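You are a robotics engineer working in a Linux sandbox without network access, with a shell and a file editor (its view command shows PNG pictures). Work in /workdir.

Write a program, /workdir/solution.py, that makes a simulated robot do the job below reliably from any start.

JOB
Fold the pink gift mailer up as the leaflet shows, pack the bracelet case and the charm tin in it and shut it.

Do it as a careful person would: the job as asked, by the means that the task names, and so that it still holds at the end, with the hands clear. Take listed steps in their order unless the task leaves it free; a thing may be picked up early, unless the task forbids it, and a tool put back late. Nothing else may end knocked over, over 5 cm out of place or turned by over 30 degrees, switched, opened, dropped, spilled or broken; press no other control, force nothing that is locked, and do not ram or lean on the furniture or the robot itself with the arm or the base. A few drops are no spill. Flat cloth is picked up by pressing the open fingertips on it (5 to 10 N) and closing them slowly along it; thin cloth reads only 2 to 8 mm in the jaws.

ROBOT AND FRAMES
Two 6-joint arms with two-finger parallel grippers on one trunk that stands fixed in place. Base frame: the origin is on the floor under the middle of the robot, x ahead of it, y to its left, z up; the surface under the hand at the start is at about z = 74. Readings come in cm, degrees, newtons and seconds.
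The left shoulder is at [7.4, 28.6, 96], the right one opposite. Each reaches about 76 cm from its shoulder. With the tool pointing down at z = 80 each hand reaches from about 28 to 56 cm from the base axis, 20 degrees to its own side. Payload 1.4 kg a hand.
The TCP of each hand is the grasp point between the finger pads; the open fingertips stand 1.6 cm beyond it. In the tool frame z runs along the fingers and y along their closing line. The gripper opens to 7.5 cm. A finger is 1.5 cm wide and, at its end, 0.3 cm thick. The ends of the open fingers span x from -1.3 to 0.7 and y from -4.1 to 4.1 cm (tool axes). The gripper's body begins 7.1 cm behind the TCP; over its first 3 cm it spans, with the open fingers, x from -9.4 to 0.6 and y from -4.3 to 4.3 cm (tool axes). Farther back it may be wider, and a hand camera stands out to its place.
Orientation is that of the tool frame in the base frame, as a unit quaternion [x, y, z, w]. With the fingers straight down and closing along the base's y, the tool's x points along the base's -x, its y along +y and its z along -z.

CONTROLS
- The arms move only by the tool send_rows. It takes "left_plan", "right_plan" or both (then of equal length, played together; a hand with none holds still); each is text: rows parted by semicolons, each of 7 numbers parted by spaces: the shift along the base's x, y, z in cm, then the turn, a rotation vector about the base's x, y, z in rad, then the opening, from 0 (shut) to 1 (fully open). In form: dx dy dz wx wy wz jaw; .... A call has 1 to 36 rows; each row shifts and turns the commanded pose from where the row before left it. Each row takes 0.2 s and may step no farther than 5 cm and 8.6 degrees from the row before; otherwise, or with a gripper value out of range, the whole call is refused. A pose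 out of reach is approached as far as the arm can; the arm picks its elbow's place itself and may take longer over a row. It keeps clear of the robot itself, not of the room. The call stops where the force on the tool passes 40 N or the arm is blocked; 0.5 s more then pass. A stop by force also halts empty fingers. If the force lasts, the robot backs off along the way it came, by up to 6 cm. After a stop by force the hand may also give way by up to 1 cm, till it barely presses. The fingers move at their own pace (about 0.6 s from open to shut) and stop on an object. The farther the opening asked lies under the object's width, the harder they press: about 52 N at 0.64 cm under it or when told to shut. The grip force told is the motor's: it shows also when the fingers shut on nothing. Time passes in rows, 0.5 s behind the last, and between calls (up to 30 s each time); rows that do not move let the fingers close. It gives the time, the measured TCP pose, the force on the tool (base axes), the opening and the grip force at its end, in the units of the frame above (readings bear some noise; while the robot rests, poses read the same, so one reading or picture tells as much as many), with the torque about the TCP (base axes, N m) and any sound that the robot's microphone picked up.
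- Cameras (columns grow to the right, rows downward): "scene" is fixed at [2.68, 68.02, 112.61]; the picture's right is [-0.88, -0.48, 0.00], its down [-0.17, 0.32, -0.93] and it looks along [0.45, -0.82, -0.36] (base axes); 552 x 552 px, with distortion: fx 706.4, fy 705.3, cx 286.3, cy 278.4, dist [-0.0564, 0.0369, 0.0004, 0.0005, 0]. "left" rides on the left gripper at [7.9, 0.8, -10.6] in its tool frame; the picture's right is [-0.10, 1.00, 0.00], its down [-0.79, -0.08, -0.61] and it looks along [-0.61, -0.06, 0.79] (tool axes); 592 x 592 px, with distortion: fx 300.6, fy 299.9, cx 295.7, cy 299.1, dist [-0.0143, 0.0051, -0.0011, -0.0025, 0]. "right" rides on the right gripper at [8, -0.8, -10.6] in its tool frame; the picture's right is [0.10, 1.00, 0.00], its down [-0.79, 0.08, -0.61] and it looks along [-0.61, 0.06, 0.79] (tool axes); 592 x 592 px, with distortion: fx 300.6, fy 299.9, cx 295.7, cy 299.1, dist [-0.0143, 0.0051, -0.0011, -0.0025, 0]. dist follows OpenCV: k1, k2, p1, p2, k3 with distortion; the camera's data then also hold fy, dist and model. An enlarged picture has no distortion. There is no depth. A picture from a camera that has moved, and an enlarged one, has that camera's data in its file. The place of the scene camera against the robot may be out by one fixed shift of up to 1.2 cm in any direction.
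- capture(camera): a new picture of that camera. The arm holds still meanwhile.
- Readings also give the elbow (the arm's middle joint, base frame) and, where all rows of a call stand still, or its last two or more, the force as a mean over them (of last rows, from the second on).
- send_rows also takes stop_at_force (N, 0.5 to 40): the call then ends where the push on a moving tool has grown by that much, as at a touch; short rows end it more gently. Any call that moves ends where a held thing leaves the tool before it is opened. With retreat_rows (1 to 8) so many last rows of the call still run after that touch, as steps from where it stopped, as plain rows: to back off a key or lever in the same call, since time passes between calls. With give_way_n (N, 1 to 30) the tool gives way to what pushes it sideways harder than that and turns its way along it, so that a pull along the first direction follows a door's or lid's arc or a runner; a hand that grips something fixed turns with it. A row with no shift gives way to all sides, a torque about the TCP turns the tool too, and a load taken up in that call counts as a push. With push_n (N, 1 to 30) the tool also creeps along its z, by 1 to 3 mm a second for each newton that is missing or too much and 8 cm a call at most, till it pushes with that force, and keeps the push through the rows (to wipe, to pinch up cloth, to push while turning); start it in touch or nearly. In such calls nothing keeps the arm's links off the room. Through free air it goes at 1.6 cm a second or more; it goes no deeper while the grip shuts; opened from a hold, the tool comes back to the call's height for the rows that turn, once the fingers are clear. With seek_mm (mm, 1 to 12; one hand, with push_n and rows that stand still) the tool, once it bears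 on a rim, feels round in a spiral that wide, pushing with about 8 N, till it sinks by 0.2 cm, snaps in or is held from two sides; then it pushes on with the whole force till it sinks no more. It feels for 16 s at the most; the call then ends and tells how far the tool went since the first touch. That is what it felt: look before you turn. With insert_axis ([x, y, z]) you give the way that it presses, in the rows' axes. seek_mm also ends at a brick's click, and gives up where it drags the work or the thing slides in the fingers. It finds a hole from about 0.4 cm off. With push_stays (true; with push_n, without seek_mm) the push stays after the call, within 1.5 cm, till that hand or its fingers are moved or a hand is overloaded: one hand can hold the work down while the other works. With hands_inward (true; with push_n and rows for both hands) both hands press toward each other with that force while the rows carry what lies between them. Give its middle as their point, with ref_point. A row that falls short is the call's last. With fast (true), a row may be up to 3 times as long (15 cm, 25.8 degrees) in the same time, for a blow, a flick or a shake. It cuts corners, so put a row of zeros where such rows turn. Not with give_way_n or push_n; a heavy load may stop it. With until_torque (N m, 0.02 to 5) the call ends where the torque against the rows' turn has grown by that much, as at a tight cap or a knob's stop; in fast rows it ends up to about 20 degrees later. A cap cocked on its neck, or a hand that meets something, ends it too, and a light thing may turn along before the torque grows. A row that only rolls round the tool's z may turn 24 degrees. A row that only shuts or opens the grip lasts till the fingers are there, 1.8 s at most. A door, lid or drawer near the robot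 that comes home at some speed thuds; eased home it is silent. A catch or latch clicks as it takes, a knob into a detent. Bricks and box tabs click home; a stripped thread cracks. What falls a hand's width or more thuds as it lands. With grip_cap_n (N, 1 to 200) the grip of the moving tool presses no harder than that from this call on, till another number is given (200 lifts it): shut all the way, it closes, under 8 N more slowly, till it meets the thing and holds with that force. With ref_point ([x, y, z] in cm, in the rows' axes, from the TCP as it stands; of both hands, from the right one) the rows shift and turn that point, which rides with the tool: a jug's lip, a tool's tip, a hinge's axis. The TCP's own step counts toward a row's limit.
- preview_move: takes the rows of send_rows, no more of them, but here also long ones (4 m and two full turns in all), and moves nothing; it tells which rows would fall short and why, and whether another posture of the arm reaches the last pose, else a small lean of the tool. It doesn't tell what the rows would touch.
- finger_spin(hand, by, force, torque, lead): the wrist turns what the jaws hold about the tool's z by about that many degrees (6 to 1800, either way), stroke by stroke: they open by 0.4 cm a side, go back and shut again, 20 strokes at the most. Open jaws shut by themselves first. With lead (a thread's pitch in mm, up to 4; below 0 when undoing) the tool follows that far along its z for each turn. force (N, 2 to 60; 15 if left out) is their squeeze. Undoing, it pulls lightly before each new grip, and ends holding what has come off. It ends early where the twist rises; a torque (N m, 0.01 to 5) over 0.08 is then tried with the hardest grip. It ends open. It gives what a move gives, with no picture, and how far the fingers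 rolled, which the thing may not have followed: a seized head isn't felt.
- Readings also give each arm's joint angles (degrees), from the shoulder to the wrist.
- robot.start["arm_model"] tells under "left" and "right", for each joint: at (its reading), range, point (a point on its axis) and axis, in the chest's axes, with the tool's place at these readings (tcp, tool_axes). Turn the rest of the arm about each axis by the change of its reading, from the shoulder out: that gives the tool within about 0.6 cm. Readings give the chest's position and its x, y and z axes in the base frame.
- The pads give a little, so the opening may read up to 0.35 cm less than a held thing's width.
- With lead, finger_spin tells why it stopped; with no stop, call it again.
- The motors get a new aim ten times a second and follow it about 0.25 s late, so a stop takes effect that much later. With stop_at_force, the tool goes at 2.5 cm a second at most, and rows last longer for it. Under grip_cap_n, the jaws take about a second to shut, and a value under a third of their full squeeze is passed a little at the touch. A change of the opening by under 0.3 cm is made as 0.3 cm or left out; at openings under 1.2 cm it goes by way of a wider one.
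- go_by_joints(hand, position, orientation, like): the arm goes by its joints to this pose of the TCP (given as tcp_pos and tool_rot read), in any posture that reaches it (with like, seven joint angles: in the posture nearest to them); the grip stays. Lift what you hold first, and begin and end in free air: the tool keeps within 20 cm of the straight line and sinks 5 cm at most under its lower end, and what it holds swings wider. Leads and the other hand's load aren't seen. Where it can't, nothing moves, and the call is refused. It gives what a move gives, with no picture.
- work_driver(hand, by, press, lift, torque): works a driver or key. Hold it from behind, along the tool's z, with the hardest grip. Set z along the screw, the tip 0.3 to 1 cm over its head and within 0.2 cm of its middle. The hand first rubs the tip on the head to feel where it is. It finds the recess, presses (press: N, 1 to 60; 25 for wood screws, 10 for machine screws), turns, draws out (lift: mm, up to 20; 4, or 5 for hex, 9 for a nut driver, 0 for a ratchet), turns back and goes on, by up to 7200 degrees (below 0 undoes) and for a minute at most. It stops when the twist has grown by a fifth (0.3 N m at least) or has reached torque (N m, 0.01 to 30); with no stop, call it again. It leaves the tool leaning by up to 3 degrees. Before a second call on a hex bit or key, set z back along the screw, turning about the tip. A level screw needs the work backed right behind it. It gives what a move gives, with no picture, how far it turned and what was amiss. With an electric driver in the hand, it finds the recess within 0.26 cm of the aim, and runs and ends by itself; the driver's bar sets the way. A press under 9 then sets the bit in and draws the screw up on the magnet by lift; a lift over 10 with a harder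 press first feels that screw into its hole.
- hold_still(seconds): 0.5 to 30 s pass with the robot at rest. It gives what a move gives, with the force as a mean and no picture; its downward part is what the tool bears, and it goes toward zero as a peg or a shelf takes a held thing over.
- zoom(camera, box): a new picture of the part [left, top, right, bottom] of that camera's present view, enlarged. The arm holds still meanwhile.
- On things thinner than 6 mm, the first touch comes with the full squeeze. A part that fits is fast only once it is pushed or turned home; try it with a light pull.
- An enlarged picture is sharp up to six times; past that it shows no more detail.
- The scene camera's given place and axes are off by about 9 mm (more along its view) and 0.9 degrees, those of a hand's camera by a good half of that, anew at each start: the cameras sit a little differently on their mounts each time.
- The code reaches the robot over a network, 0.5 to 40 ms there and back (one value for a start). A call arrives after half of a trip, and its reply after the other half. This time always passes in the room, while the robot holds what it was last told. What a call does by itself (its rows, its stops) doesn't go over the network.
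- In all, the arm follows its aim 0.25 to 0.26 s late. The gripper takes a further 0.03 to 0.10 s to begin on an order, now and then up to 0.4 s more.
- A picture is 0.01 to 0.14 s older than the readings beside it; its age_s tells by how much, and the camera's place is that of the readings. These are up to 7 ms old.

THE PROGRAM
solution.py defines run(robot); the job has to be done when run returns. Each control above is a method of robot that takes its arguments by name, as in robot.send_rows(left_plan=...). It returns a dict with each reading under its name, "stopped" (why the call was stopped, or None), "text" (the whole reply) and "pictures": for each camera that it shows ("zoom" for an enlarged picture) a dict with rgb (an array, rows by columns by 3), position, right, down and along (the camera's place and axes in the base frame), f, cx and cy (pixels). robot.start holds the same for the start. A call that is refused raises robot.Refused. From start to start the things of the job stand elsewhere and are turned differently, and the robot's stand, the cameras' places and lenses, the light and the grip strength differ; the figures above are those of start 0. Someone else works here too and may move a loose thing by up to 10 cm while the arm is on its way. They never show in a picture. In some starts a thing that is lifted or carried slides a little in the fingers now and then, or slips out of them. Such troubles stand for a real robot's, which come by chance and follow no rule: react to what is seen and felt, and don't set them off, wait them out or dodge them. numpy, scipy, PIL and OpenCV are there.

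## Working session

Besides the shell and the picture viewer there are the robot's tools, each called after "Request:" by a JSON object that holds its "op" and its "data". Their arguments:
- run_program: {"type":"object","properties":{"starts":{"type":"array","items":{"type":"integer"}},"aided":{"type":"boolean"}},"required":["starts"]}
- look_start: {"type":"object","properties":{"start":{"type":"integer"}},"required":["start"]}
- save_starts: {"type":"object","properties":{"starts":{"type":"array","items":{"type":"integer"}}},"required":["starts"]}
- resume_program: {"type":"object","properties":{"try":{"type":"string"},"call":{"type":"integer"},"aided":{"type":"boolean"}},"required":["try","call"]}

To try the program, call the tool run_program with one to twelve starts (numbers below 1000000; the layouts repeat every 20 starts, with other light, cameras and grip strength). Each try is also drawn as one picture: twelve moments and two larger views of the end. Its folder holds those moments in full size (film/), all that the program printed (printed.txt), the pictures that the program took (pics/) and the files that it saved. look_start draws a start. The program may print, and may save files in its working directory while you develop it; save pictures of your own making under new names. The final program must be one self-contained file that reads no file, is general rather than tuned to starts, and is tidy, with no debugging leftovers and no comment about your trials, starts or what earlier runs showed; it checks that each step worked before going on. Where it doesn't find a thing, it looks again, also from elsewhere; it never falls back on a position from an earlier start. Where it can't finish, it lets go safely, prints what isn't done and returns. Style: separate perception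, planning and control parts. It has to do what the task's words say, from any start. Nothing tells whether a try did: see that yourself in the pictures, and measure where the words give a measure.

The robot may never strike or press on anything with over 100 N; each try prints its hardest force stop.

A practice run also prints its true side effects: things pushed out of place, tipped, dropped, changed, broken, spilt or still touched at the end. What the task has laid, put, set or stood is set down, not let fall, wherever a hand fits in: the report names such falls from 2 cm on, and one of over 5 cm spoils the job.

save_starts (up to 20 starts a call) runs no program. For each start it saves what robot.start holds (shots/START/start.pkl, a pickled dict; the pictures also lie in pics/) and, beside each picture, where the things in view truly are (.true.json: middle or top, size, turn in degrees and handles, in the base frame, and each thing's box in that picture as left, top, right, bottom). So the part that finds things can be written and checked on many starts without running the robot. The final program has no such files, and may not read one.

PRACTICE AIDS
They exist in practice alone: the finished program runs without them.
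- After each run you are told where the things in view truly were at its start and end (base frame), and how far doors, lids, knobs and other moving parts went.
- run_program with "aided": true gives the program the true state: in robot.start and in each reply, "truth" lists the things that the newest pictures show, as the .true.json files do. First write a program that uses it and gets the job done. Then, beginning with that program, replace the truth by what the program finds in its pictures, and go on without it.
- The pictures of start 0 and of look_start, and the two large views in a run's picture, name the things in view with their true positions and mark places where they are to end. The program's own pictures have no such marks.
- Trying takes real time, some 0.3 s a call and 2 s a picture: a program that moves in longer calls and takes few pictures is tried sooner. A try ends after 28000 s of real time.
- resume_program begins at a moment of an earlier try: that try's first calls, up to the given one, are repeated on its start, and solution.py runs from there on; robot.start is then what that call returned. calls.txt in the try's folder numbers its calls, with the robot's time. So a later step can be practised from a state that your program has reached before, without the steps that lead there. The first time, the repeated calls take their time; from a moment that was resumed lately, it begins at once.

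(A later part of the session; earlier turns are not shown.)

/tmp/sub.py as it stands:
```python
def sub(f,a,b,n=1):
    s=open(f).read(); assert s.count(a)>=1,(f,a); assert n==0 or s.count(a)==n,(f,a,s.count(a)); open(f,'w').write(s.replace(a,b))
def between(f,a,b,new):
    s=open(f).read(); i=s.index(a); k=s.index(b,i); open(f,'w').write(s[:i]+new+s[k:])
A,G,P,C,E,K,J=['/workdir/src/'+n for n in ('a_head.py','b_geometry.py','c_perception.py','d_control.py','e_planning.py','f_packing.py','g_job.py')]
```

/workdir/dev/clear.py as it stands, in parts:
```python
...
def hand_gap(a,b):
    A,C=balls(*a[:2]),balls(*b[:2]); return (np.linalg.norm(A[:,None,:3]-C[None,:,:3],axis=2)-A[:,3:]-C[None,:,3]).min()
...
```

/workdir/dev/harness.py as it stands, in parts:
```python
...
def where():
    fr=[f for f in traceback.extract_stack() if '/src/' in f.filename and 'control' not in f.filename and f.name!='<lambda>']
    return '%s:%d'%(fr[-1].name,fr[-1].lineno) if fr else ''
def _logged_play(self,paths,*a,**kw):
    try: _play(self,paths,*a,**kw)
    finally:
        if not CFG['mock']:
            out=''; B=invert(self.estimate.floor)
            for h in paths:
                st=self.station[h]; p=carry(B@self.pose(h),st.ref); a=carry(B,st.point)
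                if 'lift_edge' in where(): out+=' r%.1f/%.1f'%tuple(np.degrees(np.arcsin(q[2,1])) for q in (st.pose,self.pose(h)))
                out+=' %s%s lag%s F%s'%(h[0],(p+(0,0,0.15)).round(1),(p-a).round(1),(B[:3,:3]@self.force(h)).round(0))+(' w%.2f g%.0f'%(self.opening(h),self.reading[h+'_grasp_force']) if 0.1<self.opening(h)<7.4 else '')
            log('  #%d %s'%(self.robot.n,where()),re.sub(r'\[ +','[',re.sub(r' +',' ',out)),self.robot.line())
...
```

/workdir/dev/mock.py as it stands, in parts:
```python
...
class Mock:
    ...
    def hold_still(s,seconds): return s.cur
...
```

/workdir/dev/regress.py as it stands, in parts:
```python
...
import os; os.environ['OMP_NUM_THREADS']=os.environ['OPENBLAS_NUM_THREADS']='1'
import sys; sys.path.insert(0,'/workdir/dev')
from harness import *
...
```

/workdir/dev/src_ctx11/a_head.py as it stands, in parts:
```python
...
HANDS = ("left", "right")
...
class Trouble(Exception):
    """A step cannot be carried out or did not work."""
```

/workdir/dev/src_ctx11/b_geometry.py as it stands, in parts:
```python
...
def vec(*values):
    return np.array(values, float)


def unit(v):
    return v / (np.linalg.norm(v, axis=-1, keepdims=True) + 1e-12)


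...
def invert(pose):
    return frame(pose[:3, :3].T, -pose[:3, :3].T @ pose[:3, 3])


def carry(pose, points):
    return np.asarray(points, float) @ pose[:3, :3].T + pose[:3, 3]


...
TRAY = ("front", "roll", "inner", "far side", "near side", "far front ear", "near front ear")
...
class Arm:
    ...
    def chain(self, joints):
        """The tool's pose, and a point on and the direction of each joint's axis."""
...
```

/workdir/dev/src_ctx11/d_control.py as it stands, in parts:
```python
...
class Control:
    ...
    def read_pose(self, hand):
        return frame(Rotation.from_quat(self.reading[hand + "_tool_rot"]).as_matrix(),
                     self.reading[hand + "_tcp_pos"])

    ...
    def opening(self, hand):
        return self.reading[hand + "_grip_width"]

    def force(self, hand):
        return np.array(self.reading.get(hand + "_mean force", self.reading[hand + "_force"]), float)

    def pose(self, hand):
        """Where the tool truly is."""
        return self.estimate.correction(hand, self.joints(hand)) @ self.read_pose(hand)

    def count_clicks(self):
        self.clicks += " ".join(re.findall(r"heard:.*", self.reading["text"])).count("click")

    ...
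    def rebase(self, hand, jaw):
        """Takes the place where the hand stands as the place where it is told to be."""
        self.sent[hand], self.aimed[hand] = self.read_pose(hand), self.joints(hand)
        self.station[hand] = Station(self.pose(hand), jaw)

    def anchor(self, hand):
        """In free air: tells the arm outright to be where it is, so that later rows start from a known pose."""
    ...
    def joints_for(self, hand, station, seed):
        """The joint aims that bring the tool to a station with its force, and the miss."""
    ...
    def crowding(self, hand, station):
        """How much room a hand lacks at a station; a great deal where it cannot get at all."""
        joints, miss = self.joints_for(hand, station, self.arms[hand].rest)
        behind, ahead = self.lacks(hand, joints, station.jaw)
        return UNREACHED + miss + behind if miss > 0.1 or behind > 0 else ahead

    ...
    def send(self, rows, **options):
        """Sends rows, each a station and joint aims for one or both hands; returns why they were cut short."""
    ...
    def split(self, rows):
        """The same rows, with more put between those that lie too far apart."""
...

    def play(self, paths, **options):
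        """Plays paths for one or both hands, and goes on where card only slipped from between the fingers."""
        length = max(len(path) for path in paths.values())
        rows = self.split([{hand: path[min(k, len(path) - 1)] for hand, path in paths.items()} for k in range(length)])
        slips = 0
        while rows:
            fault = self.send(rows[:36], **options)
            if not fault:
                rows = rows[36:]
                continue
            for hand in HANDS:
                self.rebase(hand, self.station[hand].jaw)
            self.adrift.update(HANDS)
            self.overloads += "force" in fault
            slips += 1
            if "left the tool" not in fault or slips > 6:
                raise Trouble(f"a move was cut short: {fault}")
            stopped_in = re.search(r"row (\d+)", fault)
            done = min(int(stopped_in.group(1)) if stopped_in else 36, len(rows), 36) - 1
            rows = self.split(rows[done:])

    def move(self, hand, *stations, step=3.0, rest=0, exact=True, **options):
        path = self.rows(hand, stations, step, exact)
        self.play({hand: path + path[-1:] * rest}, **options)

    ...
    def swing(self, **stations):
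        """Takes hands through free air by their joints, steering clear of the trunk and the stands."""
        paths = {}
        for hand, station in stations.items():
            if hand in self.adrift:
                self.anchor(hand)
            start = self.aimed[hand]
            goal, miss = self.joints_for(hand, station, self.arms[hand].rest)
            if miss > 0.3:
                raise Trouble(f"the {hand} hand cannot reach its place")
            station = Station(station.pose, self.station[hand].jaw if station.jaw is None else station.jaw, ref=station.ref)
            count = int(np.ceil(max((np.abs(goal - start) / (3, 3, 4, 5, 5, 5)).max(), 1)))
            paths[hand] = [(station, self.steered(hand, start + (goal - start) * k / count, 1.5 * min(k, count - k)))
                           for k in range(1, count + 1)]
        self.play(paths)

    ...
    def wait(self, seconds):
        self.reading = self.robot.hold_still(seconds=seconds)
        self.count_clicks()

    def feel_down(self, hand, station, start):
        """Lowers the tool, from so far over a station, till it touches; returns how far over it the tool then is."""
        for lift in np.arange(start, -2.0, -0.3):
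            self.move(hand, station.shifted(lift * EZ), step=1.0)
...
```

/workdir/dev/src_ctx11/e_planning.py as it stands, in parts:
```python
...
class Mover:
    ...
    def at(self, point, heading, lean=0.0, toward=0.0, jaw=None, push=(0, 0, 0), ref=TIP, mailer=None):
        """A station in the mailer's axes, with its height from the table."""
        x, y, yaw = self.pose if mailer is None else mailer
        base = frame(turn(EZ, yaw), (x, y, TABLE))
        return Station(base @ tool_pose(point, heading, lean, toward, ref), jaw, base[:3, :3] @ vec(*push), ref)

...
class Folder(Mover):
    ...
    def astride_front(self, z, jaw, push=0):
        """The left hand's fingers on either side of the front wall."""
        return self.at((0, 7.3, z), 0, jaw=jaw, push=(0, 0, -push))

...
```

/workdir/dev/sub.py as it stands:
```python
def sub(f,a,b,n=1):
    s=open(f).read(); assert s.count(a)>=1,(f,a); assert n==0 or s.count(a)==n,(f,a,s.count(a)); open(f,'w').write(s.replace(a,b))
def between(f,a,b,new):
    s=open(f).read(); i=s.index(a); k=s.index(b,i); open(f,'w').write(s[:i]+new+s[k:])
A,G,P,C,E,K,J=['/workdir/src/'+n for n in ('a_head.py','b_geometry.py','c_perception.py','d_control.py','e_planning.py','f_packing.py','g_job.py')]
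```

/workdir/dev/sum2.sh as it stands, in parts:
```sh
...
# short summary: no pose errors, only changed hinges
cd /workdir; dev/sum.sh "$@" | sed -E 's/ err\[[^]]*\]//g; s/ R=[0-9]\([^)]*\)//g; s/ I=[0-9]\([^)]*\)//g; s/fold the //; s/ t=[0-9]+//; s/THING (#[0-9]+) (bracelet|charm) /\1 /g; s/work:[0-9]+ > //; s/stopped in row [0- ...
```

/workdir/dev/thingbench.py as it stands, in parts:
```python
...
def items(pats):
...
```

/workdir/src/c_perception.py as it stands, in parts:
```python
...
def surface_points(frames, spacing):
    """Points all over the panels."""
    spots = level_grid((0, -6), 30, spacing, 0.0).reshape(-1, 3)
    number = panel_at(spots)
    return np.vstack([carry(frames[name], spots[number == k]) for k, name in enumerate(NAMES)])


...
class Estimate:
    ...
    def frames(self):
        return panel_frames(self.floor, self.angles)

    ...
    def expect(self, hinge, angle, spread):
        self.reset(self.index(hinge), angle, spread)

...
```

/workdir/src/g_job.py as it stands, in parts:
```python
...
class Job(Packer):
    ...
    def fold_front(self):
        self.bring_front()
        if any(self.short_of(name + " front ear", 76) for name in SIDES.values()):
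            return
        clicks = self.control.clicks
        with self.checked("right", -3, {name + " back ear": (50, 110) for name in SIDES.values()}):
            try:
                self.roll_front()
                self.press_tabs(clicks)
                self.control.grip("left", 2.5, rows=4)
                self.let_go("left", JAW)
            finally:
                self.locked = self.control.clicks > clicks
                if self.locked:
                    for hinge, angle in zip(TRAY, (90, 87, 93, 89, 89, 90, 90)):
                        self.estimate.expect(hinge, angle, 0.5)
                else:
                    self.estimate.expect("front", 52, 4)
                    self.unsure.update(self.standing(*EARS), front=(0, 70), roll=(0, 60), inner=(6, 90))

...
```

```bash
cd /workdir; sed -n 79,106p runs/065_start6/log.txt | cut -c1-260; sed -n 90,108p runs/065_start6/calls.txt | cut -c1-200
```

```text
  STOP 97 stopped (left hand): the force on the tool passed its limit at 40 N (the readings are from [-1.8, 0.8, 5.1] [-0.5, 0.2, 0.2]
  #98 lift_edge:300  r10.0/16.4 l[-2.2 15.4 4.8] lag[-2.2 2.5 1.5] F[0. 0. -3.] | R=0 I=5
  #99 picture_from:170  l[0.2 9.5 5.3] lag[0.2 3.5 2.3] F[0. 0. -3.] | 
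  #101 picture_from:170  l[-1.3 10. 5.1] lag[-2.3 4. 2.1] F[-5. 1. -2.] | 
LOOK #102 left ok pose[33.9  5.9 -0.8] err[ 0.7 -0.1  0.2] I=5(-3.1)
STEP #102 lift the inner wall  t=171 [33.9  5.9 -0.8]
  #103 come_over:107  l[-2.7 15.1 5.5] lag[-2.7 2.2 2.2] F[-0. -0. 2.] | 
  #104 lift_edge:276  r2.0/7.5 l[-2.6 15.1 3.8] lag[-2.6 2.3 2.1] F[-1. -0. 2.] | 
  #105 lift_edge:277  r2.0/7.5 l[-2.4 15.1 3.1] lag[-2.4 2.3 2. ] F[0. -1. 2.] | 
  #106 lift_edge:277  r2.0/7.5 l[-2.4 15.1 2.8] lag[-2.4 2.3 2. ] F[-1. -1. 2.] | 
  #107 lift_edge:277  r2.0/7.5 l[-2.4 15.1 2.5] lag[-2.4 2.3 2. ] F[-1. -0. 3.] | 
  #108 lift_edge:277  r2.0/7.5 l[-2.4 15.1 2.2] lag[-2.4 2.3 2. ] F[-1. -0. 2.] | 
  #109 lift_edge:277  r2.0/7.5 l[-2.4 15.1 1.9] lag[-2.4 2.3 2. ] F[-1. -2. 2.] | 
  #110 lift_edge:277  r2.0/7.5 l[-2.4 15.1 1.6] lag[-2.4 2.3 2. ] F[-0. -1. 4.] | 
  #111 lift_edge:277  r2.0/7.5 l[-2.3 15.1 1.3] lag[-2.3 2.3 2. ] F[-1. 0. 2.] | 
  #112 lift_edge:277  r2.0/7.5 l[-2.3 15.1 1. ] lag[-2.3 2.3 2. ] F[-1. -1. 2.] | 
  #113 lift_edge:277  r2.0/7.5 l[-2.4 15.1 0.7] lag[-2.4 2.3 2. ] F[0. -1. 3.] | 
  #114 lift_edge:277  r2.0/7.5 l[-2.4 15.1 0.4] lag[-2.4 2.3 2. ] F[-2. 1. 4.] | 
TROUBLE #114 the left hand finds nothing to press on checked:149 > lift_inner:78 > lift_edge:277 > bear_down:262 > feel_down:258
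  #115 back_off:138  l[-2.4 15.1 0.4] lag[-2.4 2.3 2. ] F[-1. -0. 3.] | 
  #116 back_off:139  l[-2.1 14.9 3.9] lag[-2.1 2.2 1.5] F[1. 1. -3.] | 
  #117 rise:102  l[-2.2 14.9 4.9] lag[-2.2 2.2 1.6] F[1. 0. -3.] | 
  #118 picture_from:170  l[0.2 9.5 5.2] lag[0.2 3.5 2.2] F[-1. 0. -4.] | 
  #120 picture_from:170  l[-1.3 10. 5.1] lag[-2.3 4. 2.1] F[-4. 2. -2.] | 
LOOK #121 left ok pose[33.9  5.9 -0.8] err[ 0.7 -0.1  0.2] I=5(-3.1)
STEP #121 lift the inner wall  t=192 [33.9  5.9 -0.8]
  #122 come_over:107  l[-2.7 15.3 5.3] lag[-2.7 2.4 2. ] F[-0. 0. 2.] | 
  #123 lift_edge:276  r2.0/7.3 l[-2.6 15.2 3.8] lag[-2.6 2.4 2.1] F[-0. 0. 2.] | 
90 138.2 s send_rows
91 141.7 s send_rows
92 149.3 s send_rows
93 156.8 s send_rows
94 157.9 s send_rows
95 159.1 s send_rows
96 160.2 s send_rows
97 160.9 s hold_still
98 163.9 s send_rows
99 167.6 s send_rows
100 167.7 s capture
101 171.2 s send_rows
102 171.2 s capture
103 173.3 s send_rows
104 174.0 s send_rows
105 174.8 s send_rows
106 175.5 s send_rows
107 176.2 s send_rows
108 176.9 s send_rows
```

```bash
cd /workdir; grep -E "STEP|LOOK|TROUBLE|STOP" runs/065_start5/log.txt | sed -E 's/ err\[[^]]*\]//; s/the force on the tool passed its limit at//; s/\(the readings[^[]*//; s/a move was cut short: stopped in//' | cut -c1-190
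```

```text
STEP #0 find the blank  t=0 [40.  0.  0.]
STEP #22 lay out the blank  t=37 [ 36.2   1.1 -22.3]
LOOK #76 left ok pose[34.6  6.6 -3.1]
LOOK #109 left ok pose[33.3  6.1 -0.6]
STEP #135 lift the inner wall  t=179 [33.4  6.2 -0.5]
LOOK #155 left ok pose[33.5  6.1 -0.7] I=10(-0.3)
STEP #155 fold the far side  t=225 [33.5  6.1 -0.7]
  STOP 171 stopped in row 3 (left hand):  40 N [0.2, -2.0, 5.3] [0.7, -0.1, 0.5]
TROUBLE #171  row 3 (left hand):  40 N (the readin checked:149 > fold_side:86 > lift_edge:297 > press_along:275 > move:199 > play:192
LOOK #180 left ok pose[33.2  6.2 -0. ] fS=11(-0.5)
LOOK #211 left ok pose[31.7  5.4  1.8] fS=80(+1.6)
STEP #211 fold the near side  t=326 [31.7  5.4  1.8]
LOOK #245 left ok pose[38.7  5.5 -1.9]
LOOK #270 left ok pose[38.6  5.4 -2.3] I=10(+2.8) nS=12(-0.2)
LOOK #299 left ok pose[38.7  5.4 -3. ] nS=82(-0.1)
STEP #299 fold the near front ear  t=476 [38.7  5.4 -3. ]
LOOK #320 left ok pose[39.3  5.3 -3.9] nS=82(-1.2) nFE=88(-0.8)
STEP #320 fold the near back ear  t=524 [39.3  5.3 -3.9]
LOOK #341 right ok pose[39.9  5.4 -3.3] nS=83(-0.2) nFE=88(+2.2) nBE=95(+0.2)
STEP #341 fold the far front ear  t=570 [39.9  5.4 -3.3]
LOOK #374 left ok pose[36.7  6.  -1.8] nFE=87(+2.1) nBE=95(+0.3)
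LOOK #395 left ok pose[36.8  6.  -1.9] fS=80(+1.1) fFE=83(+0.3)
STEP #395 fold the far back ear  t=658 [36.8  6.  -1.9]
LOOK #416 right ok pose[36.9  5.8 -1.8] fS=81(+0.5) fFE=82(+2.1) fBE=89(-0.8)
STEP #416 roll the front wall  t=702 [36.9  5.8 -1.8]
LOOK #487 right ok pose[37.3  5.8 -1.8] F=90(-19.9) R=76(-28.0) I=103(-69.2) fFE=90(-24.9) fBE=89(+1.6) nFE=90(+9.6) nBE=94(+0.9)
STEP #487 fold the far front ear  t=822 [37.3  5.8 -1.8]
LOOK #522 left ok pose[36.4  5.8 -0.4] F=90(-19.1) R=74(-25.2) I=105(-70.2) fFE=90(-24.9) fBE=88(+2.3) nFE=90(-22.4) nBE=94(+5.5)
LOOK #543 left ok pose[37.1  5.5 -0. ] F=90(-18.4) R=72(-22.7) I=107(-71.6) fS=88(+0.9) fFE=90(+14.4) fBE=88(+2.7) nFE=90(-22.4) nBE=94(+4.4)
STEP #543 fold the near front ear  t=915 [37.1  5.5 -0. ]
  STOP 550 stopped in row 14 (left hand):  41 N (the reading [-4.1, 4.2, 6.2] [-0.3, -2.5, 3.5]
TROUBLE #550  row 14 (left hand):  41 N (the readi checked:149 > fold_ear:106 > sweep_ear:358 > move:199 > play:192
LOOK #564 left ok pose[37.1  4.1 -3.4] F=90(-17.9) R=71(-20.6) I=108(-72.0) fFE=90(+14.4) nS=88(-1.2) nFE=90(-10.0) nBE=94(+4.0)
STEP #564 fold the near front ear  t=956 [37.1  4.1 -3.4]
  STOP 571 stopped in row 12 (left hand):  42 N (the reading [-1.4, 3.3, 5.6] [-1.9, -2.8, 5.2]
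TROUBLE #571  row 12 (left hand):  42 N (the readi checked:149 > fold_ear:106 > sweep_ear:358 > move:199 > play:192
LOOK #585 left ok pose[37.7  4.4 -5.7] F=52(+11.9) R=41(+8.7) I=63(-27.0) fS=81(+5.0) fFE=82(+21.5) nS=83(-3.3) nFE=88(-25.3) nBE=94(-9.0)
STEP #585 fold the near front ear  t=997 [37.7  4.4 -5.7]
LOOK #617 left ok pose[38.3  5.1  0.3] F=51(+12.6) R=41(+8.4) I=63(-28.0) fS=80(+3.8) fFE=82(-10.2) fBE=88(+0.5) nS=82(-2.7) nFE=87(-48.6) nBE=94(+2.2)
  STOP 624 stopped in row 19 (left hand):  41 N (the reading [-4.0, 3.9, 3.6] [-0.4, -3.5, 5.9]
TROUBLE #624  row 19 (left hand):  41 N (the readi checked:149 > fold_ear:106 > sweep_ear:358 > move:199 > play:192
LOOK #638 left ok pose[38.8  4.2 -1.8] F=53(+5.8) R=38(+11.1) I=57(-22.2) fFE=82(-10.5) nS=83(-0.1) nFE=88(+10.6) nBE=94(-3.5)
STEP #638 fold the far front ear  t=1076 [38.8  4.2 -1.8]
LOOK #670 left ok pose[36.5  5.7 -1.5] F=50(+8.2) R=38(+11.8) I=57(-22.7) fFE=82(+0.7) fBE=88(+0.7) nFE=87(+9.8) nBE=94(+2.7)
LOOK #689 left ok pose[36.8  5.7 -1.1] F=17(+41.7) R=36(+13.3) I=56(-21.8) fS=81(+0.9) fFE=90(-13.5) fBE=88(+1.3) nFE=88(+9.4) nBE=94(+2.7)
STEP #689 fold the far front ear  t=1160 [36.8  5.7 -1.1]
LOOK #709 left ok pose[37.   5.6 -1.2] F=16(+41.9) R=36(+13.1) I=56(-21.9) fS=81(+0.8) fFE=92(+11.4) fBE=88(+0.6) nFE=88(+9.5) nBE=94(+2.6)
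STEP #709 roll the front wall  t=1206 [37.   5.6 -1.2]
LOOK #776 right ok pose[38.2  3.6 -3.8] F=31(+0.4) R=17(+34.0) I=71(-35.7) fFE=92(+0.9) fBE=88(+1.5) nFE=88(+1.0) nBE=94(+0.8)
STEP #776 roll the front wall  t=1320 [38.2  3.6 -3.8]
LOOK #843 right ok pose[39.1  2.8 -5.8] F=32(+11.8) R=19(+38.3) I=71(-44.3) fFE=92(+10.4) fBE=88(-9.3) nFE=87(+11.4) nBE=94(-9.2)
STEP #843 roll the front wall  t=1433 [39.1  2.8 -5.8]
TROUBLE #843 the mailer is out of reach checked:149 > bring_mailer:35 > slide_mailer:141
```

```bash
cd /workdir; for s in 5 2; do echo == $s; awk '/STEP.*roll the front/{n++} n==1' runs/065_start$s/log.txt | awk '/STEP/{k++} k==1' | grep -E "roll_front|press_tabs|TEXT|STOP" | tail -n +8 | sed -E 's/press_tabs/pt/; s/roll_front/rf/; s/box [^|]*//' | cut -c1-120 | head -52; done
```

```text
== 5
  #426 rf:395  l[-0.1 4.9 8.9] lag[-0.1 0. 0.3] F[-1. 4. 6.] w4.94 g0 | R=16 I=29 fFE=92
  #427 rf:395  l[-0.1 4.2 7.8] lag[-0.1 -0.1 0.4] F[-6. 1. 7.] w5.59 g1 | R=32 I=32 fFE=95
  #428 rf:400  l[-0. 4. 7.] lag[-0. -0.3 0.5] F[-5. 0. 7.] w5.32 g2 | R=35 I=42
  #429 rf:400  l[-0. 4. 6.] lag[-0. -0.2 0.5] F[1. 2. 6.] w5.05 g2 | R=27 I=70 fFE=93
  #430 rf:400  l[-0.1 3.9 5.3] lag[-0.1 -0.4 1.1] F[-1. 3. 14.] w4.81 g2 | R=23 I=84 fS=80 nFE=95
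  #431 rf:400  l[-0.1 3.9 4.6] lag[-0.1 -0.7 1.5] F[-1. 4. 22.] w4.05 g4 | R=21 I=95 fS=81 fFE=92 nFE=98
  #432 rf:400  l[-0.1 4.7 3.9] lag[-0.1 -0.9 1.3] F[-1. 0. 20.] w3.34 g26 | F=89 R=23 I=106 fS=83 fFE=90 nFE=90
  #433 rf:400  l[0. 5.4 3.6] lag[0. -0.8 1.2] F[-1. -2. 19.] w2.74 g28 | R=29 I=111 fS=84
  #434 rf:401  l[0. 6.6 3.2] lag[0. -0.7 0.9] F[1. 1. 17.] w2.43 g8 | R=37 I=112 fS=85
  #435 rf:402  l[0. 7.2 2.4] lag[0. -0.1 0.6] F[0. 1. 16.] w1.01 g12 | F=90 R=54 I=122 fS=87
  #436 rf:403  r[-9. -2. 1.1] lag[-0.3 -0.2 -0.2] F[-1. -0. -3.] w2.96 g0 | R=59 I=120
  #437 rf:404  r[-8.3 -1.3 9.1] lag[0.3 0.5 0.1] F[-1. 0. -3.] w2.96 g0 | 
  #438 pt:413  r[-5.2 1.8 10.9] lag[0.1 -0.1 -0.1] F[0. 1. 3.] | 
  #439 pt:414  r[-6. 7.8 8. ] lag[-0.5 -0.1 0. ] F[-3. -4. 2.] | 
  #440 pt:415  r[-5.6 7.9 6.7] lag[-0.1 -0. 0.2] F[1. 0. 4.] | 
  #441 pt:417  r[-5.8 7.7 5.9] lag[-0.3 -0.2 -0.3] F[-1. 1. 16.] | R=60 I=119
  #442 pt:418  l[0.1 7.2 2.1] lag[0.1 -0.1 0.1] F[-7. 2. 1.] w1.29 g2 | R=62 I=112 nS=88
  #443 pt:421  l[0.1 7.3 2.1] lag[0.1 -0. 0.1] F[4. -2. 1.] w0.87 g23 | R=65 I=115
  #444 pt:422  l[0. 7.5 1.8] lag[0. 0.2 0.2] F[2. -1. 22.] w0.87 g23 | R=66 I=114 fS=88
  #445 pt:417  r[-6. 7.5 5.4] lag[-0.5 -0.4 -0.8] F[-3. 0. 20.] | R=68 I=112
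  #446 pt:418  l[0.1 7.4 1.9] lag[0.1 0.1 -0.1] F[2. -0. -4.] w1.27 g0 | I=110
  #447 pt:421  l[0.1 7.3 1.9] lag[0.1 0. -0.1] F[1. -1. -0.] w0.87 g24 | R=70
  #448 pt:422  l[0.1 7.5 1.7] lag[0.1 0.2 0.1] F[-1. 0. 17.] w0.87 g24 | R=71
  #449 pt:417  r[-6.1 7.2 5. ] lag[-0.6 -0.7 -1.2] F[1. 8. 19.] | R=72 I=108
  #450 pt:418  l[0.2 7.4 1.9] lag[0.2 0.1 -0.1] F[1. -1. -3.] w1.29 g0 | R=74 I=105
  #451 pt:421  l[0.1 7.3 1.9] lag[0.1 0. -0.1] F[0. -0. -1.] w0.93 g8 | 
  #452 pt:422  l[0.2 7.4 1.3] lag[0.2 0.1 -0.3] F[-0. -1. 12.] w0.93 g9 | R=76
  #453 pt:417  r[-6.1 7.2 4.9] lag[-0.6 -0.7 -1.3] F[-0. 7. 20.] | 
  #454 pt:418  l[0.1 7.4 1.8] lag[0.1 0.1 -0.2] F[1. -0. -4.] w1.33 g0 | I=103
  #455 pt:421  l[0.1 7.3 1.8] lag[0.1 -0. -0.2] F[1. -1. -1.] w0.89 g22 | R=77
  #456 pt:422  l[0.1 7.4 1.5] lag[0.1 0.1 -0.1] F[1. -1. 18.] w0.89 g22 | 
  #457 pt:417  r[-6.2 7.1 4.7] lag[-0.7 -0.8 -1.5] F[-1. 7. 24.] | 
  #458 pt:418  l[0.2 7.3 1.8] lag[0.2 0. -0.2] F[0. -0. -3.] w1.29 g0 | I=102
  #459 pt:421  l[0.2 7.3 1.8] lag[0.2 -0. -0.2] F[-5. 1. -1.] w0.93 g7 | R=78
  #460 pt:422  l[0.2 7.3 1.1] lag[0.2 0. -0.5] F[-0. -1. 10.] w0.95 g9 | 
  #461 pt:417  r[-6.2 7.1 4.7] lag[-0.7 -0.8 -1.5] F[-2. 3. 24.] | 
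  #462 pt:418  l[0.1 7.4 1.8] lag[0.1 0.1 -0.2] F[1. -1. -4.] w1.29 g0 | 
  #463 pt:421  l[0.2 7.3 1.9] lag[0.2 -0. -0.1] F[-5. 2. -0.] w0.93 g7 | 
  #464 pt:422  l[0.2 7.4 1.3] lag[0.2 0.1 -0.3] F[-1. -0. 11.] w0.95 g7 | 
  #465 pt:417  r[-6.2 7. 4.6] lag[-0.7 -0.9 -1.6] F[2. 6. 24.] | 
  #466 pt:418  l[0.1 7.3 1.9] lag[0.1 0. -0.1] F[1. -0. -3.] w1.33 g0 | 
  #467 pt:421  l[0.2 7.3 1.9] lag[0.2 0. -0.1] F[1. -1. -1.] w0.89 g22 | 
  #468 pt:422  l[0.2 7.3 1.6] lag[0.2 0. 0. ] F[-1. -0. 17.] w0.89 g22 | 
  #469 pt:417  r[-6.1 7.1 4.6] lag[-0.6 -0.8 -1.6] F[-3. 2. 25.] | 
  #470 pt:418  l[0.1 7.3 1.8] lag[0.1 0. -0.2] F[1. -0. -3.] w1.29 g0 | 
  #471 pt:421  l[0.1 7.2 1.8] lag[0.1 -0.1 -0.2] F[-5. 2. -1.] w0.93 g7 | 
  #472 pt:422  l[0.2 7.3 1.3] lag[0.2 0. -0.3] F[-2. 0. 11.] w0.93 g8 | 
  #473 pt:417  r[-6.1 7.1 4.6] lag[-0.6 -0.8 -1.6] F[-2. 2. 25.] | 
  #474 pt:418  l[0.2 7.3 1.9] lag[0.2 0. -0.1] F[3. -2. -3.] w1.31 g0 | 
  #475 pt:421  l[0.2 7.3 1.9] lag[0.2 -0. -0.1] F[1. -1. -0.] w0.91 g12 | 
  #476 pt:422  l[0.2 7.3 1.5] lag[0.2 0. -0.1] F[1. -2. 15.] w0.91 g12 | 
  #477 pt:426  r[-4.8 -0. 11. ] lag[0.4 0.1 -0. ] F[4. 4. -2.] | 
== 2
  #495 rf:395  l[-0.2 5. 9.1] lag[-0.2 0.1 0.6] F[-0. 3. 6.] w4.98 g0 | F=90 R=14 I=27 fFE=91
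  #496 rf:395  l[-0.2 4.1 8.2] lag[-0.2 -0.1 0.8] F[-0. 1. 6.] w5.43 g2 | R=26 I=33 fFE=93 nFE=90
  #497 rf:400  l[-0.1 4.5 6.8] lag[-0.1 0.1 0.3] F[-4. -1. 6.] w5.15 g2 | F=84 R=52 I=35 fFE=88 nFE=89
  #498 rf:400  l[-0.1 4.2 6. ] lag[-0.1 -0.1 0.4] F[-1. -0. 5.] w4.90 g2 | F=86 R=48 I=52 fFE=90
  #499 rf:400  l[-0.1 4.5 4.5] lag[-0.1 0.2 0.3] F[-5. -0. 6.] w4.65 g2 | F=88 I=77 fS=84 fFE=89
  #500 rf:400  l[-0.2 4.8 3.6] lag[-0.2 0.1 0.5] F[-2. -0. 6.] w4.00 g2 | R=47 I=91
  #501 rf:400  l[-0.2 5.3 3.3] lag[-0.2 -0.3 0.6] F[-4. -3. 4.] w3.02 g2 | F=89 I=99 fS=85
  #502 rf:400  l[-0.2 5.7 3. ] lag[-0.2 -0.5 0.6] F[-4. -2. 6.] w2.41 g2 | I=106
  #503 rf:401  l[-0.1 7.1 2.8] lag[-0.1 -0.2 0.5] F[-4. 2. 6.] w1.74 g8 | F=90 R=50 I=113 fS=87
  #504 rf:402  l[-0.1 7.5 2.5] lag[-0.1 0.2 0.7] F[1. -1. 12.] w0.84 g32 | F=90 R=58 I=121
  #505 rf:403  r[-8.6 -2.1 1.1] lag[0. -0.3 -0.2] F[2. 2. -3.] w3.02 g0 | R=60 I=120 fS=88
  #506 rf:404  r[-8.1 -1.5 8.8] lag[0.6 0.3 -0.2] F[-0. 1. -3.] w3.02 g0 | 
  #507 pt:413  r[-5.6 1.7 10.8] lag[0. -0.2 -0.2] F[2. 2. 0.] | 
  #508 pt:414  r[-5.7 7.7 8. ] lag[-0.2 -0.2 0. ] F[-2. -3. 3.] | 
  #509 pt:415  r[-5.6 7.9 6.7] lag[-0.1 -0. 0.2] F[1. -1. 3.] | 
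  #510 pt:417  r[-5.5 7.6 6. ] lag[-0. -0.3 -0.2] F[-2. -1. 16.] | B=-1
  #511 pt:418  l[-0.2 7.3 2.3] lag[-0.2 -0. 0.3] F[1. -1. 2.] w1.34 g1 | I=113
  #512 pt:421  l[-0.2 7.5 2.2] lag[-0.2 0.2 0.2] F[-5. 2. 2.] w0.84 g25 | R=62 I=118
  #513 pt:422  l[-0.3 7.4 2. ] lag[-0.3 0.1 0.4] F[1. 1. 23.] w0.84 g26 | 
  #514 pt:417  r[-5.7 7.4 5.6] lag[-0.2 -0.5 -0.6] F[1. 2. 19.] | 
  #515 pt:418  l[-0.1 7.3 2.1] lag[-0.1 -0. 0.1] F[0. -1. -3.] w1.29 g1 | R=64 I=110 B=-0 nS=88
  #516 pt:421  l[-0. 7.4 2.1] lag[-0. 0.1 0.1] F[5. -3. -0.] w0.90 g20 | R=71
  #517 pt:422  l[-0. 7.5 1.8] lag[-0. 0.2 0.2] F[-3. 1. 17.] w0.90 g20 | R=77 I=103 fS=89
  #518 pt:417  r[-5.9 7.1 4.9] lag[-0.4 -0.8 -1.3] F[2. 5. 20.] | R=79 I=102
  #519 pt:418  l[-0.1 7.5 2. ] lag[-0.1 0.2 -0. ] F[2. -1. -3.] w1.29 g0 | I=100
  #520 pt:421  l[-0.1 7.4 2. ] lag[-0.1 0.1 0. ] F[1. -1. -1.] w0.92 g6 | I=101
  TEXT 521 heard: click, click
  #521 pt:422  l[-0.1 7.5 1.6] lag[-0.1 0.2 -0. ] F[-0. -1. 12.] w0.95 g7 | R=80
  #522 pt:417  r[-5.9 7.1 4.9] lag[-0.4 -0.8 -1.3] F[0. 3. 21.] | 
  #523 pt:418  l[-0.2 7.5 2. ] lag[-0.2 0.2 0. ] F[1. -1. -3.] w1.34 g0 | I=99
  #524 pt:425  r[-5.9 7. 4.8] lag[-0.4 -0.9 -1.4] F[-1. 4. 26.] | 
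  #525 pt:425  r[-5.9 6.9 4.7] lag[-0.4 -1. -1.5] F[-3. 3. 30.] | 
  #526 pt:426  r[-4.9 0.2 11. ] lag[0.7 0.3 -0. ] F[3. 2. -3.] | F=90
```

```bash
cd /workdir; for s in 065_start0 064_start43 064_start19 065_start27 065_start8; do echo == $s; awk '/STEP.*roll the front/{n++} n==1' runs/$s/log.txt | awk '/STEP/{k++} k==1' | grep -E "press_tabs|TEXT|STOP" | tail -n +4 | sed -E 's/press_tabs/pt/; s/roll_front/rf/; s/box [^|]*//; s/ l\[[^]]*\] lag\[[^]]*\]/ l/' | cut -c1-120 | head -24; done
```

```text
== 065_start0
  #453 pt:414  r[-6. 7.6 7.9] lag[-0.5 -0.3 -0.1] F[-4. -4. 2.] | 
  #454 pt:415  r[-5.8 7.8 6.5] lag[-0.3 -0.1 -0. ] F[-0. -1. 4.] | 
  #455 pt:417  r[-6. 7.6 5.9] lag[-0.5 -0.3 -0.3] F[-3. -5. 21.] | R=60 I=119 B=-1
  #456 pt:418  l F[-4. 2. 1.] w1.12 g2 | R=67 I=110 nS=88
  #457 pt:421  l F[-3. 2. 0.] w0.90 g14 | R=70
  #458 pt:422  l F[2. -0. 18.] w0.88 g30 | R=76 I=104 fS=89
  #459 pt:417  r[-6.2 7.4 5.4] lag[-0.7 -0.5 -0.8] F[-2. -5. 21.] | 
  TEXT 460 heard: click, click
  #460 pt:418  l F[1. -0. -3.] w1.28 g0 | R=82 I=97
  #461 pt:421  l F[-0. 2. -0.] w0.95 g9 | R=83
  #462 pt:422  l F[-1. 1. 12.] w0.95 g10 | 
  #463 pt:417  r[-6.1 6.9 4.7] lag[-0.6 -1. -1.5] F[1. 2. 21.] | R=85 I=96 B=-0
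  #464 pt:418  l F[0. 0. -3.] w1.30 g0 | R=86 I=94
  #465 pt:425  r[-6.1 6.8 4.6] lag[-0.6 -1.1 -1.6] F[-2. 1. 28.] | R=90 I=91 nS=89
  #466 pt:426  r[-4.9 0.1 11. ] lag[0.6 0.2 -0. ] F[2. 3. -2.] | 
== 064_start43
  #507 pt:417  r[-6. 7.5 5.9] lag[-0.5 -0.4 -0.3] F[-3. -11. 24.] | R=62 I=118 B=-1
  #508 pt:418  l F[-2. 2. 2.] w1.22 g4 | R=70 I=107 L=-1
  #509 pt:421  l F[-3. 2. 2.] w0.95 g8 | I=110 B=-2
  TEXT 510 heard: click, click
  #510 pt:422  l F[-0. 2. 11.] w0.99 g8 | R=81 I=100
  #511 pt:417  r[-6. 7.2 5.2] lag[-0.5 -0.7 -1. ] F[-2. -4. 22.] | 
  #512 pt:418  l F[0. 0. -2.] w1.33 g0 | I=98
  #513 pt:421  l F[4. -1. -0.] w0.95 g8 | R=82
  #514 pt:422  l F[-0. 1. 12.] w0.95 g9 | fS=89
  #515 pt:417  r[-6.2 7. 4.8] lag[-0.7 -0.9 -1.4] F[2. -1. 26.] | R=88 I=92 B=-1
  #516 pt:418  l F[1. 1. -3.] w1.29 g0 | R=90 I=90
  #517 pt:425  r[-6.1 6.9 4.6] lag[-0.6 -1. -1.6] F[1. -1. 29.] | 
  #518 pt:426  r[-5. -0. 11.1] lag[0.6 0.1 0.1] F[2. 3. -3.] | I=89 B=0 L=-0
== 064_start19
  STOP 385 stopped in row 1 (left hand): the held thing left the tool; the commanded pose is now the  [-0.7, -1.5, 1.6] 
  #393 pt:413  r[-5.6 1.6 10.6] lag[-0.1 -0.3 -0.4] F[2. 1. 2.] | I=120
  #394 pt:414  r[-5.9 7.7 8.1] lag[-0.4 -0.2 0.1] F[-3. -4. 3.] | fS=88
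  #395 pt:415  r[-5.7 7.8 6.6] lag[-0.2 -0.1 0.1] F[0. -0. 3.] | 
  #396 pt:417  r[-5.8 7.5 5.7] lag[-0.3 -0.4 -0.5] F[-3. -6. 18.] | R=60 B=-1
  #397 pt:418  l F[-5. 3. 2.] w1.20 g2 | R=68 I=109 nS=88
  #398 pt:421  l F[5. -1. 3.] w0.92 g8 | R=69 I=111
  #399 pt:422  l F[-1. 1. 13.] w0.96 g9 | R=74 I=106
  TEXT 400 heard: click, click
  #400 pt:417  r[-6. 7.2 5.1] lag[-0.5 -0.7 -1.1] F[0. -2. 22.] | R=81 I=99
  #401 pt:418  l F[2. -0. -3.] w1.32 g0 | I=98
  #402 pt:421  l F[5. -1. -1.] w0.88 g25 | R=83 fS=89
  #403 pt:422  l F[1. 0. 19.] w0.88 g25 | 
  #404 pt:417  r[-6.1 6.9 4.5] lag[-0.6 -1. -1.7] F[1. 1. 24.] | R=84 I=97
  #405 pt:418  l F[-1. 1. -2.] w1.28 g0 | R=87 I=94
  #406 pt:425  r[-6. 6.9 4.3] lag[-0.5 -1. -1.9] F[-0. -1. 28.] | R=90 I=90 nS=89
  #407 pt:426  r[-5.1 0.1 10.9] lag[0.4 0.2 -0.1] F[4. 3. -3.] | R=89
== 065_start27
  #424 pt:417  r[-5.7 7.7 5.9] lag[-0.2 -0.2 -0.3] F[-3. -2. 17.] | 
  #425 pt:418  l F[-5. 2. 2.] w1.26 g1 | R=64 I=111 nS=88
  #426 pt:421  l F[2. -1. 2.] w0.90 g8 | R=66 I=114
  #427 pt:422  l F[-1. 0. 14.] w0.94 g9 | R=67 I=113
  #428 pt:417  r[-5.9 7.5 5.4] lag[-0.4 -0.4 -0.8] F[-3. 0. 20.] | R=71 I=109
  #429 pt:418  l F[3. -1. -3.] w1.33 g0 | R=74 I=105
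  #430 pt:421  l F[2. -1. -0.] w0.90 g25 | 
  #431 pt:422  l F[4. -1. 18.] w0.90 g25 | R=75
  #432 pt:417  r[-6.1 7.3 4.9] lag[-0.6 -0.6 -1.3] F[2. 8. 20.] | 
  #433 pt:418  l F[-1. 1. -2.] w1.30 g0 | R=76 I=103
  #434 pt:421  l F[1. -1. -0.] w0.86 g28 | fS=89
  #435 pt:422  l F[-3. 1. 18.] w0.86 g29 | 
  #436 pt:417  r[-6.1 7.2 4.8] lag[-0.6 -0.7 -1.4] F[-0. 5. 20.] | 
  #437 pt:418  l F[5. -2. -3.] w1.30 g0 | R=77 I=102
  #438 pt:421  l F[6. -3. -0.] w0.86 g30 | I=103
  #439 pt:422  l F[-2. 1. 18.] w0.86 g30 | 
  #440 pt:417  r[-6.1 7.1 4.7] lag[-0.6 -0.8 -1.5] F[1. 9. 22.] | 
  #441 pt:418  l F[2. -1. -3.] w1.30 g0 | I=102
  #442 pt:421  l F[1. -1. -0.] w0.94 g9 | R=78
  #443 pt:422  l F[-3. 1. 14.] w0.94 g10 | 
  #444 pt:417  r[-6.1 7.1 4.7] lag[-0.6 -0.8 -1.5] F[-1. 6. 23.] | 
  #445 pt:418  l F[2. -1. -3.] w1.33 g0 | 
  #446 pt:421  l F[1. -1. -1.] w0.86 g34 | 
  #447 pt:422  l F[-4. 2. 17.] w0.86 g34 | 
== 065_start8
  #380 pt:417  r[-5.6 7.9 5.9] lag[-0.1 -0. -0.3] F[-2. -3. 16.] | R=61 I=119
  #381 pt:418  l F[1. -1. 2.] w1.30 g2 | R=62 I=112 nS=89
  #382 pt:421  l F[3. -1. 2.] w0.84 g32 | R=63 I=117
  #383 pt:422  l F[2. -1. 23.] w0.84 g32 | 
  #384 pt:417  r[-5.6 7.5 5.4] lag[-0.1 -0.4 -0.8] F[-3. -1. 22.] | 
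  #385 pt:418  l F[3. -2. -3.] w1.28 g1 | R=66 I=109 nS=88
  #386 pt:421  l F[1. -1. -0.] w0.88 g19 | R=67 I=113
  #387 pt:422  l F[2. -1. 17.] w0.88 g19 | 
  #388 pt:417  r[-5.8 7.2 4.9] lag[-0.3 -0.7 -1.3] F[4. 8. 21.] | R=77 I=103 B=-0 fS=89
  #389 pt:418  l F[3. -2. -3.] w1.32 g0 | I=102
  #390 pt:421  l F[-6. 1. -1.] w0.90 g17 | 
  #391 pt:422  l F[1. -2. 15.] w0.90 g17 | 
  #392 pt:417  r[-5.9 7.1 4.8] lag[-0.4 -0.8 -1.4] F[0. 3. 22.] | 
  #393 pt:418  l F[-3. 1. -1.] w1.32 g0 | 
  #394 pt:421  l F[6. -3. -0.] w0.90 g22 | R=79
  #395 pt:422  l F[2. -3. 20.] w0.90 g22 | 
  TEXT 396 heard: click, click
  #396 pt:417  r[-5.9 7.1 4.7] lag[-0.4 -0.8 -1.5] F[3. 5. 24.] | I=101
  #397 pt:418  l F[2. -1. -3.] w1.30 g0 | R=80 I=99
  #398 pt:425  r[-5.9 7. 4.6] lag[-0.4 -0.9 -1.6] F[-3. 1. 29.] | 
  #399 pt:426  r[-4.8 -0.1 10.9] lag[0.4 0. -0.1] F[4. 4. -4.] | F=90
```

```bash
cd /workdir; cat > /tmp/e.py <<'EOF'
import sys; sys.path.insert(0,'/workdir/dev')
from sub import *
sub('/workdir/dev/harness.py',"""                out+=' %s%s lag%s F%s'%(h[0],(p+(0,0,0.15)).round(1),(p-a).round(1),(B[:3,:3]@self.force(h)).round(0))+(' w%.2f g%.0f'%(self.opening(h),self.reading[h+'_grasp_force']) if 0.1<""","""                if 'press_tabs' in where() and h=='right': out+=' e%.1f/%.1f'%tuple(np.degrees(np.arcsin(q[2,:3]@unit(vec(-1.02,-0.35,-1)))) for q in (st.pose,self.pose(h)))
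                out+=' %s%s lag%s F%s'%(h[0],(p+(0,0,0.15)).round(1),(p-a).round(1),(B[:3,:3]@self.force(h)).round(0))+(' w%.2f g%.0f'%(self.opening(h),self.reading[h+'_grasp_force']) if 0.1<""")
between(C,"    def play(self, paths, **options):","    def move(self, hand",'''    def start_afresh(self, fault):
        """After a stop, the arms are told to be where they stand."""
        for hand in HANDS:
            self.rebase(hand, self.station[hand].jaw)
        self.adrift.update(HANDS)
        self.overloads += "force" in fault

    def play(self, paths, **options):
        """Plays paths for one or both hands, and goes on where card only slipped from between the fingers."""
        length = max(len(path) for path in paths.values())
        rows = self.split([{hand: path[min(k, len(path) - 1)] for hand, path in paths.items()} for k in range(length)])
        slips = 0
        while rows:
            fault = self.send(rows[:36], **options)
            if not fault:
                rows = rows[36:]
                continue
            self.start_afresh(fault)
            slips += 1
            if "left the tool" not in fault or slips > 6:
                raise Trouble(f"a move was cut short: {fault}")
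            stopped_in = re.search(r"row (\\d+)", fault)
            done = min(int(stopped_in.group(1)) if stopped_in else 36, len(rows), 36) - 1
            rows = self.split(rows[done:])

''')
sub(C,"""        self.reading = self.robot.hold_still(seconds=seconds)
        self.count_clicks()
""","""        self.reading = self.robot.hold_still(seconds=seconds)
        self.count_clicks()
        if fault := self.reading["stopped"]:
            self.start_afresh(fault)
            raise Trouble(f"a wait was cut short: {fault}")
""")
sub(C,"""            if hand in self.adrift:
                self.anchor(hand)
""","""            if hand in self.adrift or np.linalg.norm((self.read_pose(hand) - self.sent[hand])[:3, 3]) > 2.5:
                self.anchor(hand)
""")
EOF
python3 /tmp/e.py; cat dev/clear.py; cat > /tmp/q.py <<'EOF'
import sys; sys.path.insert(0,'/workdir/dev')
from harness import *
from clear import *
j=pickle.load(open('/workdir/runs/065_start5/ck_416.pkl','rb'))['obj']; c=j.control
for h,a in zip(TRAY,(90,87,93,89,89,90,90)): j.estimate.expect(h,a,1)
card=surface_points(j.estimate.frames(),0.25); B=invert(j.estimate.floor); loc=carry(B,card); card=card[(loc[:,1]<5)&(loc[:,2]>1)]
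for mx in (34,37,40):
  for hd,lean,tw in ((-45,45,-105),(-45,50,-105),(-45,53,-105),(-55,47,-105),(-55,50,-105),(-55,50,-100),(-65,48,-105),(-65,48,-95),(-45,52,-95)):
    j.estimate.mean[48:51]=(mx,6,0)
    st=j.at((-5.5,8.4,6.2),hd,lean,tw,0,(0,-3,-27)); q,miss=c.joints_for('right',st,c.arms['right'].rest)
    ql,_=c.joints_for('left',j.astride_front(2,1),c.arms['left'].rest)
    B=invert(j.estimate.floor); corner=carry(B@st.pose,(-9.4,-4.3,-7.1))
    print(mx,hd,lean,tw,'miss %.2f'%miss,q.round(0),'edge %.1f'%np.degrees(np.arcsin(st.pose[2,:3]@unit(vec(-1.02,-0.35,-1)))),corner.round(1),'hands %.1f'%hand_gap(c.arms['left'].chain(ql),c.arms['right'].chain(q)),'crowd %.1f'%c.crowding('right',st))
print(c.arms['right'].limits.T)
EOF
python3 /tmp/q.py
```

```text
from harness import *
X=[-5.69,-8.76,2.9,3.48,3.92,0.07,5.48,4.84,4.05]
def seg(a,b,n=14): return a+(b-a)*np.linspace(0,1,n)[:,None]
def balls(T,P,x=X):
    a=carry(T,(x[0],0,x[1])); b=carry(T,(x[2],0,x[3]))
    return np.vstack([np.c_[seg(a,b),np.linspace(x[4],x[5],14)],np.c_[seg(P[2],P[3]),np.full(14,x[6])],np.c_[seg(P[3],P[4],5),np.full(5,x[7])],np.c_[seg(P[4],P[5],4),np.full(4,x[8])]])
def hand_gap(a,b):
    A,C=balls(*a[:2]),balls(*b[:2]); return (np.linalg.norm(A[:,None,:3]-C[None,:,:3],axis=2)-A[:,3:]-C[None,:,3]).min()
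def body_gap(a):
    T,P=a[:2]; x,_,z=carry(T,np.vstack([GRIPPER,TIP])).T; return min((x-np.where(z<91,18.8,15.5)).min(),P[3:,0].min()-17)+1
def stand_gap(a,room):
    T,P=a[:2]; return -room.overlap(np.vstack([carry(T,np.vstack([GRIPPER,TIP,TIP])),0.3*P[2]+0.7*P[3],P[3:5]]),GIRTHS) if room else 9
def hull(T,jaw):
    """corner points of fingers, body and camera"""
    p=[FINGER_HULL*(1,s,1)+(0,s*jaw/2,0) for s in (1,-1)]
    p=[np.c_[q[:,0],np.clip(q[:,1],-4.3,4.3),np.minimum(q[:,2],1.6)] for q in p]
    body=[(x,y,z) for x in (-9.4,0.6) for y in (-4.3,4.3) for z in (-7.1,-10.1)]
    cam=[(x,y,z) for x in (6,11) for y in (-3,3) for z in (-9,-13)]
    return carry(T,np.vstack(p)),carry(T,body),carry(T,cam)
if __name__=='__main__':
    out,arms=pickle.load(open('/workdir/runs/010_start14/probe.pkl','rb')); g=[]
    for kind,k,p,why,lp,lq,j in out:
        if k is None or 'body' not in why or k<1: continue
        q,m=arms['right'].solve(p,arms['right'].rest)
        if m<0.1: g.append(body_gap(arms['right'].chain(q)))
    print(np.percentile(g,[0,5,25,50,75,95,100]))
34 -45 45 -105 miss 0.00 [ 53.  38. 124.  -6.  81. 101.] edge 5.2 [-2.7 -4.9  6.2] hands 7.2 crowd 20.7
34 -45 50 -105 miss 0.00 [ 52.  40. 127. -15.  79. 102.] edge 0.8 [-2.7 -4.9  5.1] hands 7.2 crowd 20.9
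34 -45 53 -105 miss 0.00 [ 52.  42. 129. -21.  78. 103.] edge -1.9 [-2.7 -4.8  4.5] hands 7.1 crowd 21.0
34 -55 47 -105 miss 0.00 [ 53.  39. 127. -11.  81. 112.] edge 0.2 [-4.4 -5.1  5.1] hands 7.2 crowd 0.0
34 -55 50 -105 miss 0.00 [ 53.  40. 129. -17.  79. 113.] edge -2.5 [-4.4 -5.1  4.4] hands 7.2 crowd 0.0
34 -55 50 -100 miss 0.00 [ 51.  41. 127. -15.  76. 113.] edge -3.9 [-4.1 -5.   4.1] hands 6.6 crowd 0.0
34 -65 48 -105 miss 1.87 [ 54.  40. 129. -14.  80. 116.] edge -3.1 [-6.2 -5.1  4.4] hands 7.8 crowd 21.9
34 -65 48 -95 miss 2.01 [ 51.  41. 125. -10.  73. 116.] edge -4.6 [-5.6 -5.1  4.1] hands 6.7 crowd 22.0
34 -45 52 -95 miss 0.00 [ 49.  43. 124. -15.  71. 104.] edge -4.4 [-2.1 -4.6  4. ] hands 5.8 crowd 0.0
37 -45 45 -105 miss 0.00 [ 49.  41. 118.  -3.  80.  99.] edge 5.2 [-2.7 -4.9  6.2] hands 7.1 crowd 0.0
37 -45 50 -105 miss 0.00 [ 49.  42. 122. -12.  77. 100.] edge 0.8 [-2.7 -4.9  5.1] hands 7.0 crowd 0.0
37 -45 53 -105 miss 0.00 [ 48.  44. 124. -18.  76. 100.] edge -1.9 [-2.7 -4.8  4.5] hands 6.9 crowd 0.0
37 -55 47 -105 miss 0.00 [ 49.  41. 122.  -8.  79. 110.] edge 0.2 [-4.4 -5.1  5.1] hands 7.1 crowd 0.0
37 -55 50 -105 miss 0.00 [ 49.  43. 124. -13.  77. 110.] edge -2.5 [-4.4 -5.1  4.4] hands 7.0 crowd 0.0
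37 -55 50 -100 miss 0.00 [ 48.  44. 121. -12.  74. 111.] edge -3.9 [-4.1 -5.   4.1] hands 6.4 crowd 0.0
37 -65 48 -105 miss 1.12 [ 50.  42. 124. -11.  78. 116.] edge -3.1 [-6.2 -5.1  4.4] hands 7.4 crowd 21.1
37 -65 48 -95 miss 1.23 [ 47.  44. 119.  -7.  72. 116.] edge -4.6 [-5.6 -5.1  4.1] hands 6.3 crowd 21.2
37 -45 52 -95 miss 0.00 [ 46.  46. 118. -11.  69. 101.] edge -4.4 [-2.1 -4.6  4. ] hands 5.7 crowd 0.0
40 -45 45 -105 miss 0.00 [ 46.  44. 112.   0.  78.  96.] edge 5.2 [-2.7 -4.9  6.2] hands 6.9 crowd 0.0
40 -45 50 -105 miss 0.00 [ 46.  45. 116.  -8.  76.  97.] edge 0.8 [-2.7 -4.9  5.1] hands 6.9 crowd 0.0
40 -45 53 -105 miss 0.00 [ 45.  46. 118. -14.  74.  98.] edge -1.9 [-2.7 -4.8  4.5] hands 6.8 crowd 0.0
40 -55 47 -105 miss 0.00 [ 46.  44. 116.  -4.  77. 107.] edge 0.2 [-4.4 -5.1  5.1] hands 6.9 crowd 0.0
40 -55 50 -105 miss 0.00 [ 46.  45. 118. -10.  76. 108.] edge -2.5 [-4.4 -5.1  4.4] hands 6.9 crowd 0.0
40 -55 50 -100 miss 0.00 [ 45.  46. 115.  -8.  72. 108.] edge -3.9 [-4.1 -5.   4.1] hands 6.3 crowd 0.0
40 -65 48 -105 miss 0.43 [ 46.  44. 118.  -7.  77. 116.] edge -3.1 [-6.2 -5.1  4.4] hands 7.1 crowd 20.4
40 -65 48 -95 miss 0.49 [ 44.  47. 113.  -2.  70. 116.] edge -4.6 [-5.6 -5.1  4.1] hands 6.0 crowd 20.5
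40 -45 52 -95 miss 0.00 [ 43.  48. 112.  -7.  68.  98.] edge -4.4 [-2.1 -4.6  4. ] hands 5.5 crowd 0.0
[[-148.  -88.    2.  -88.    2. -118.]
 [ 173.  118.  175.   88.  178.  118.]]
```

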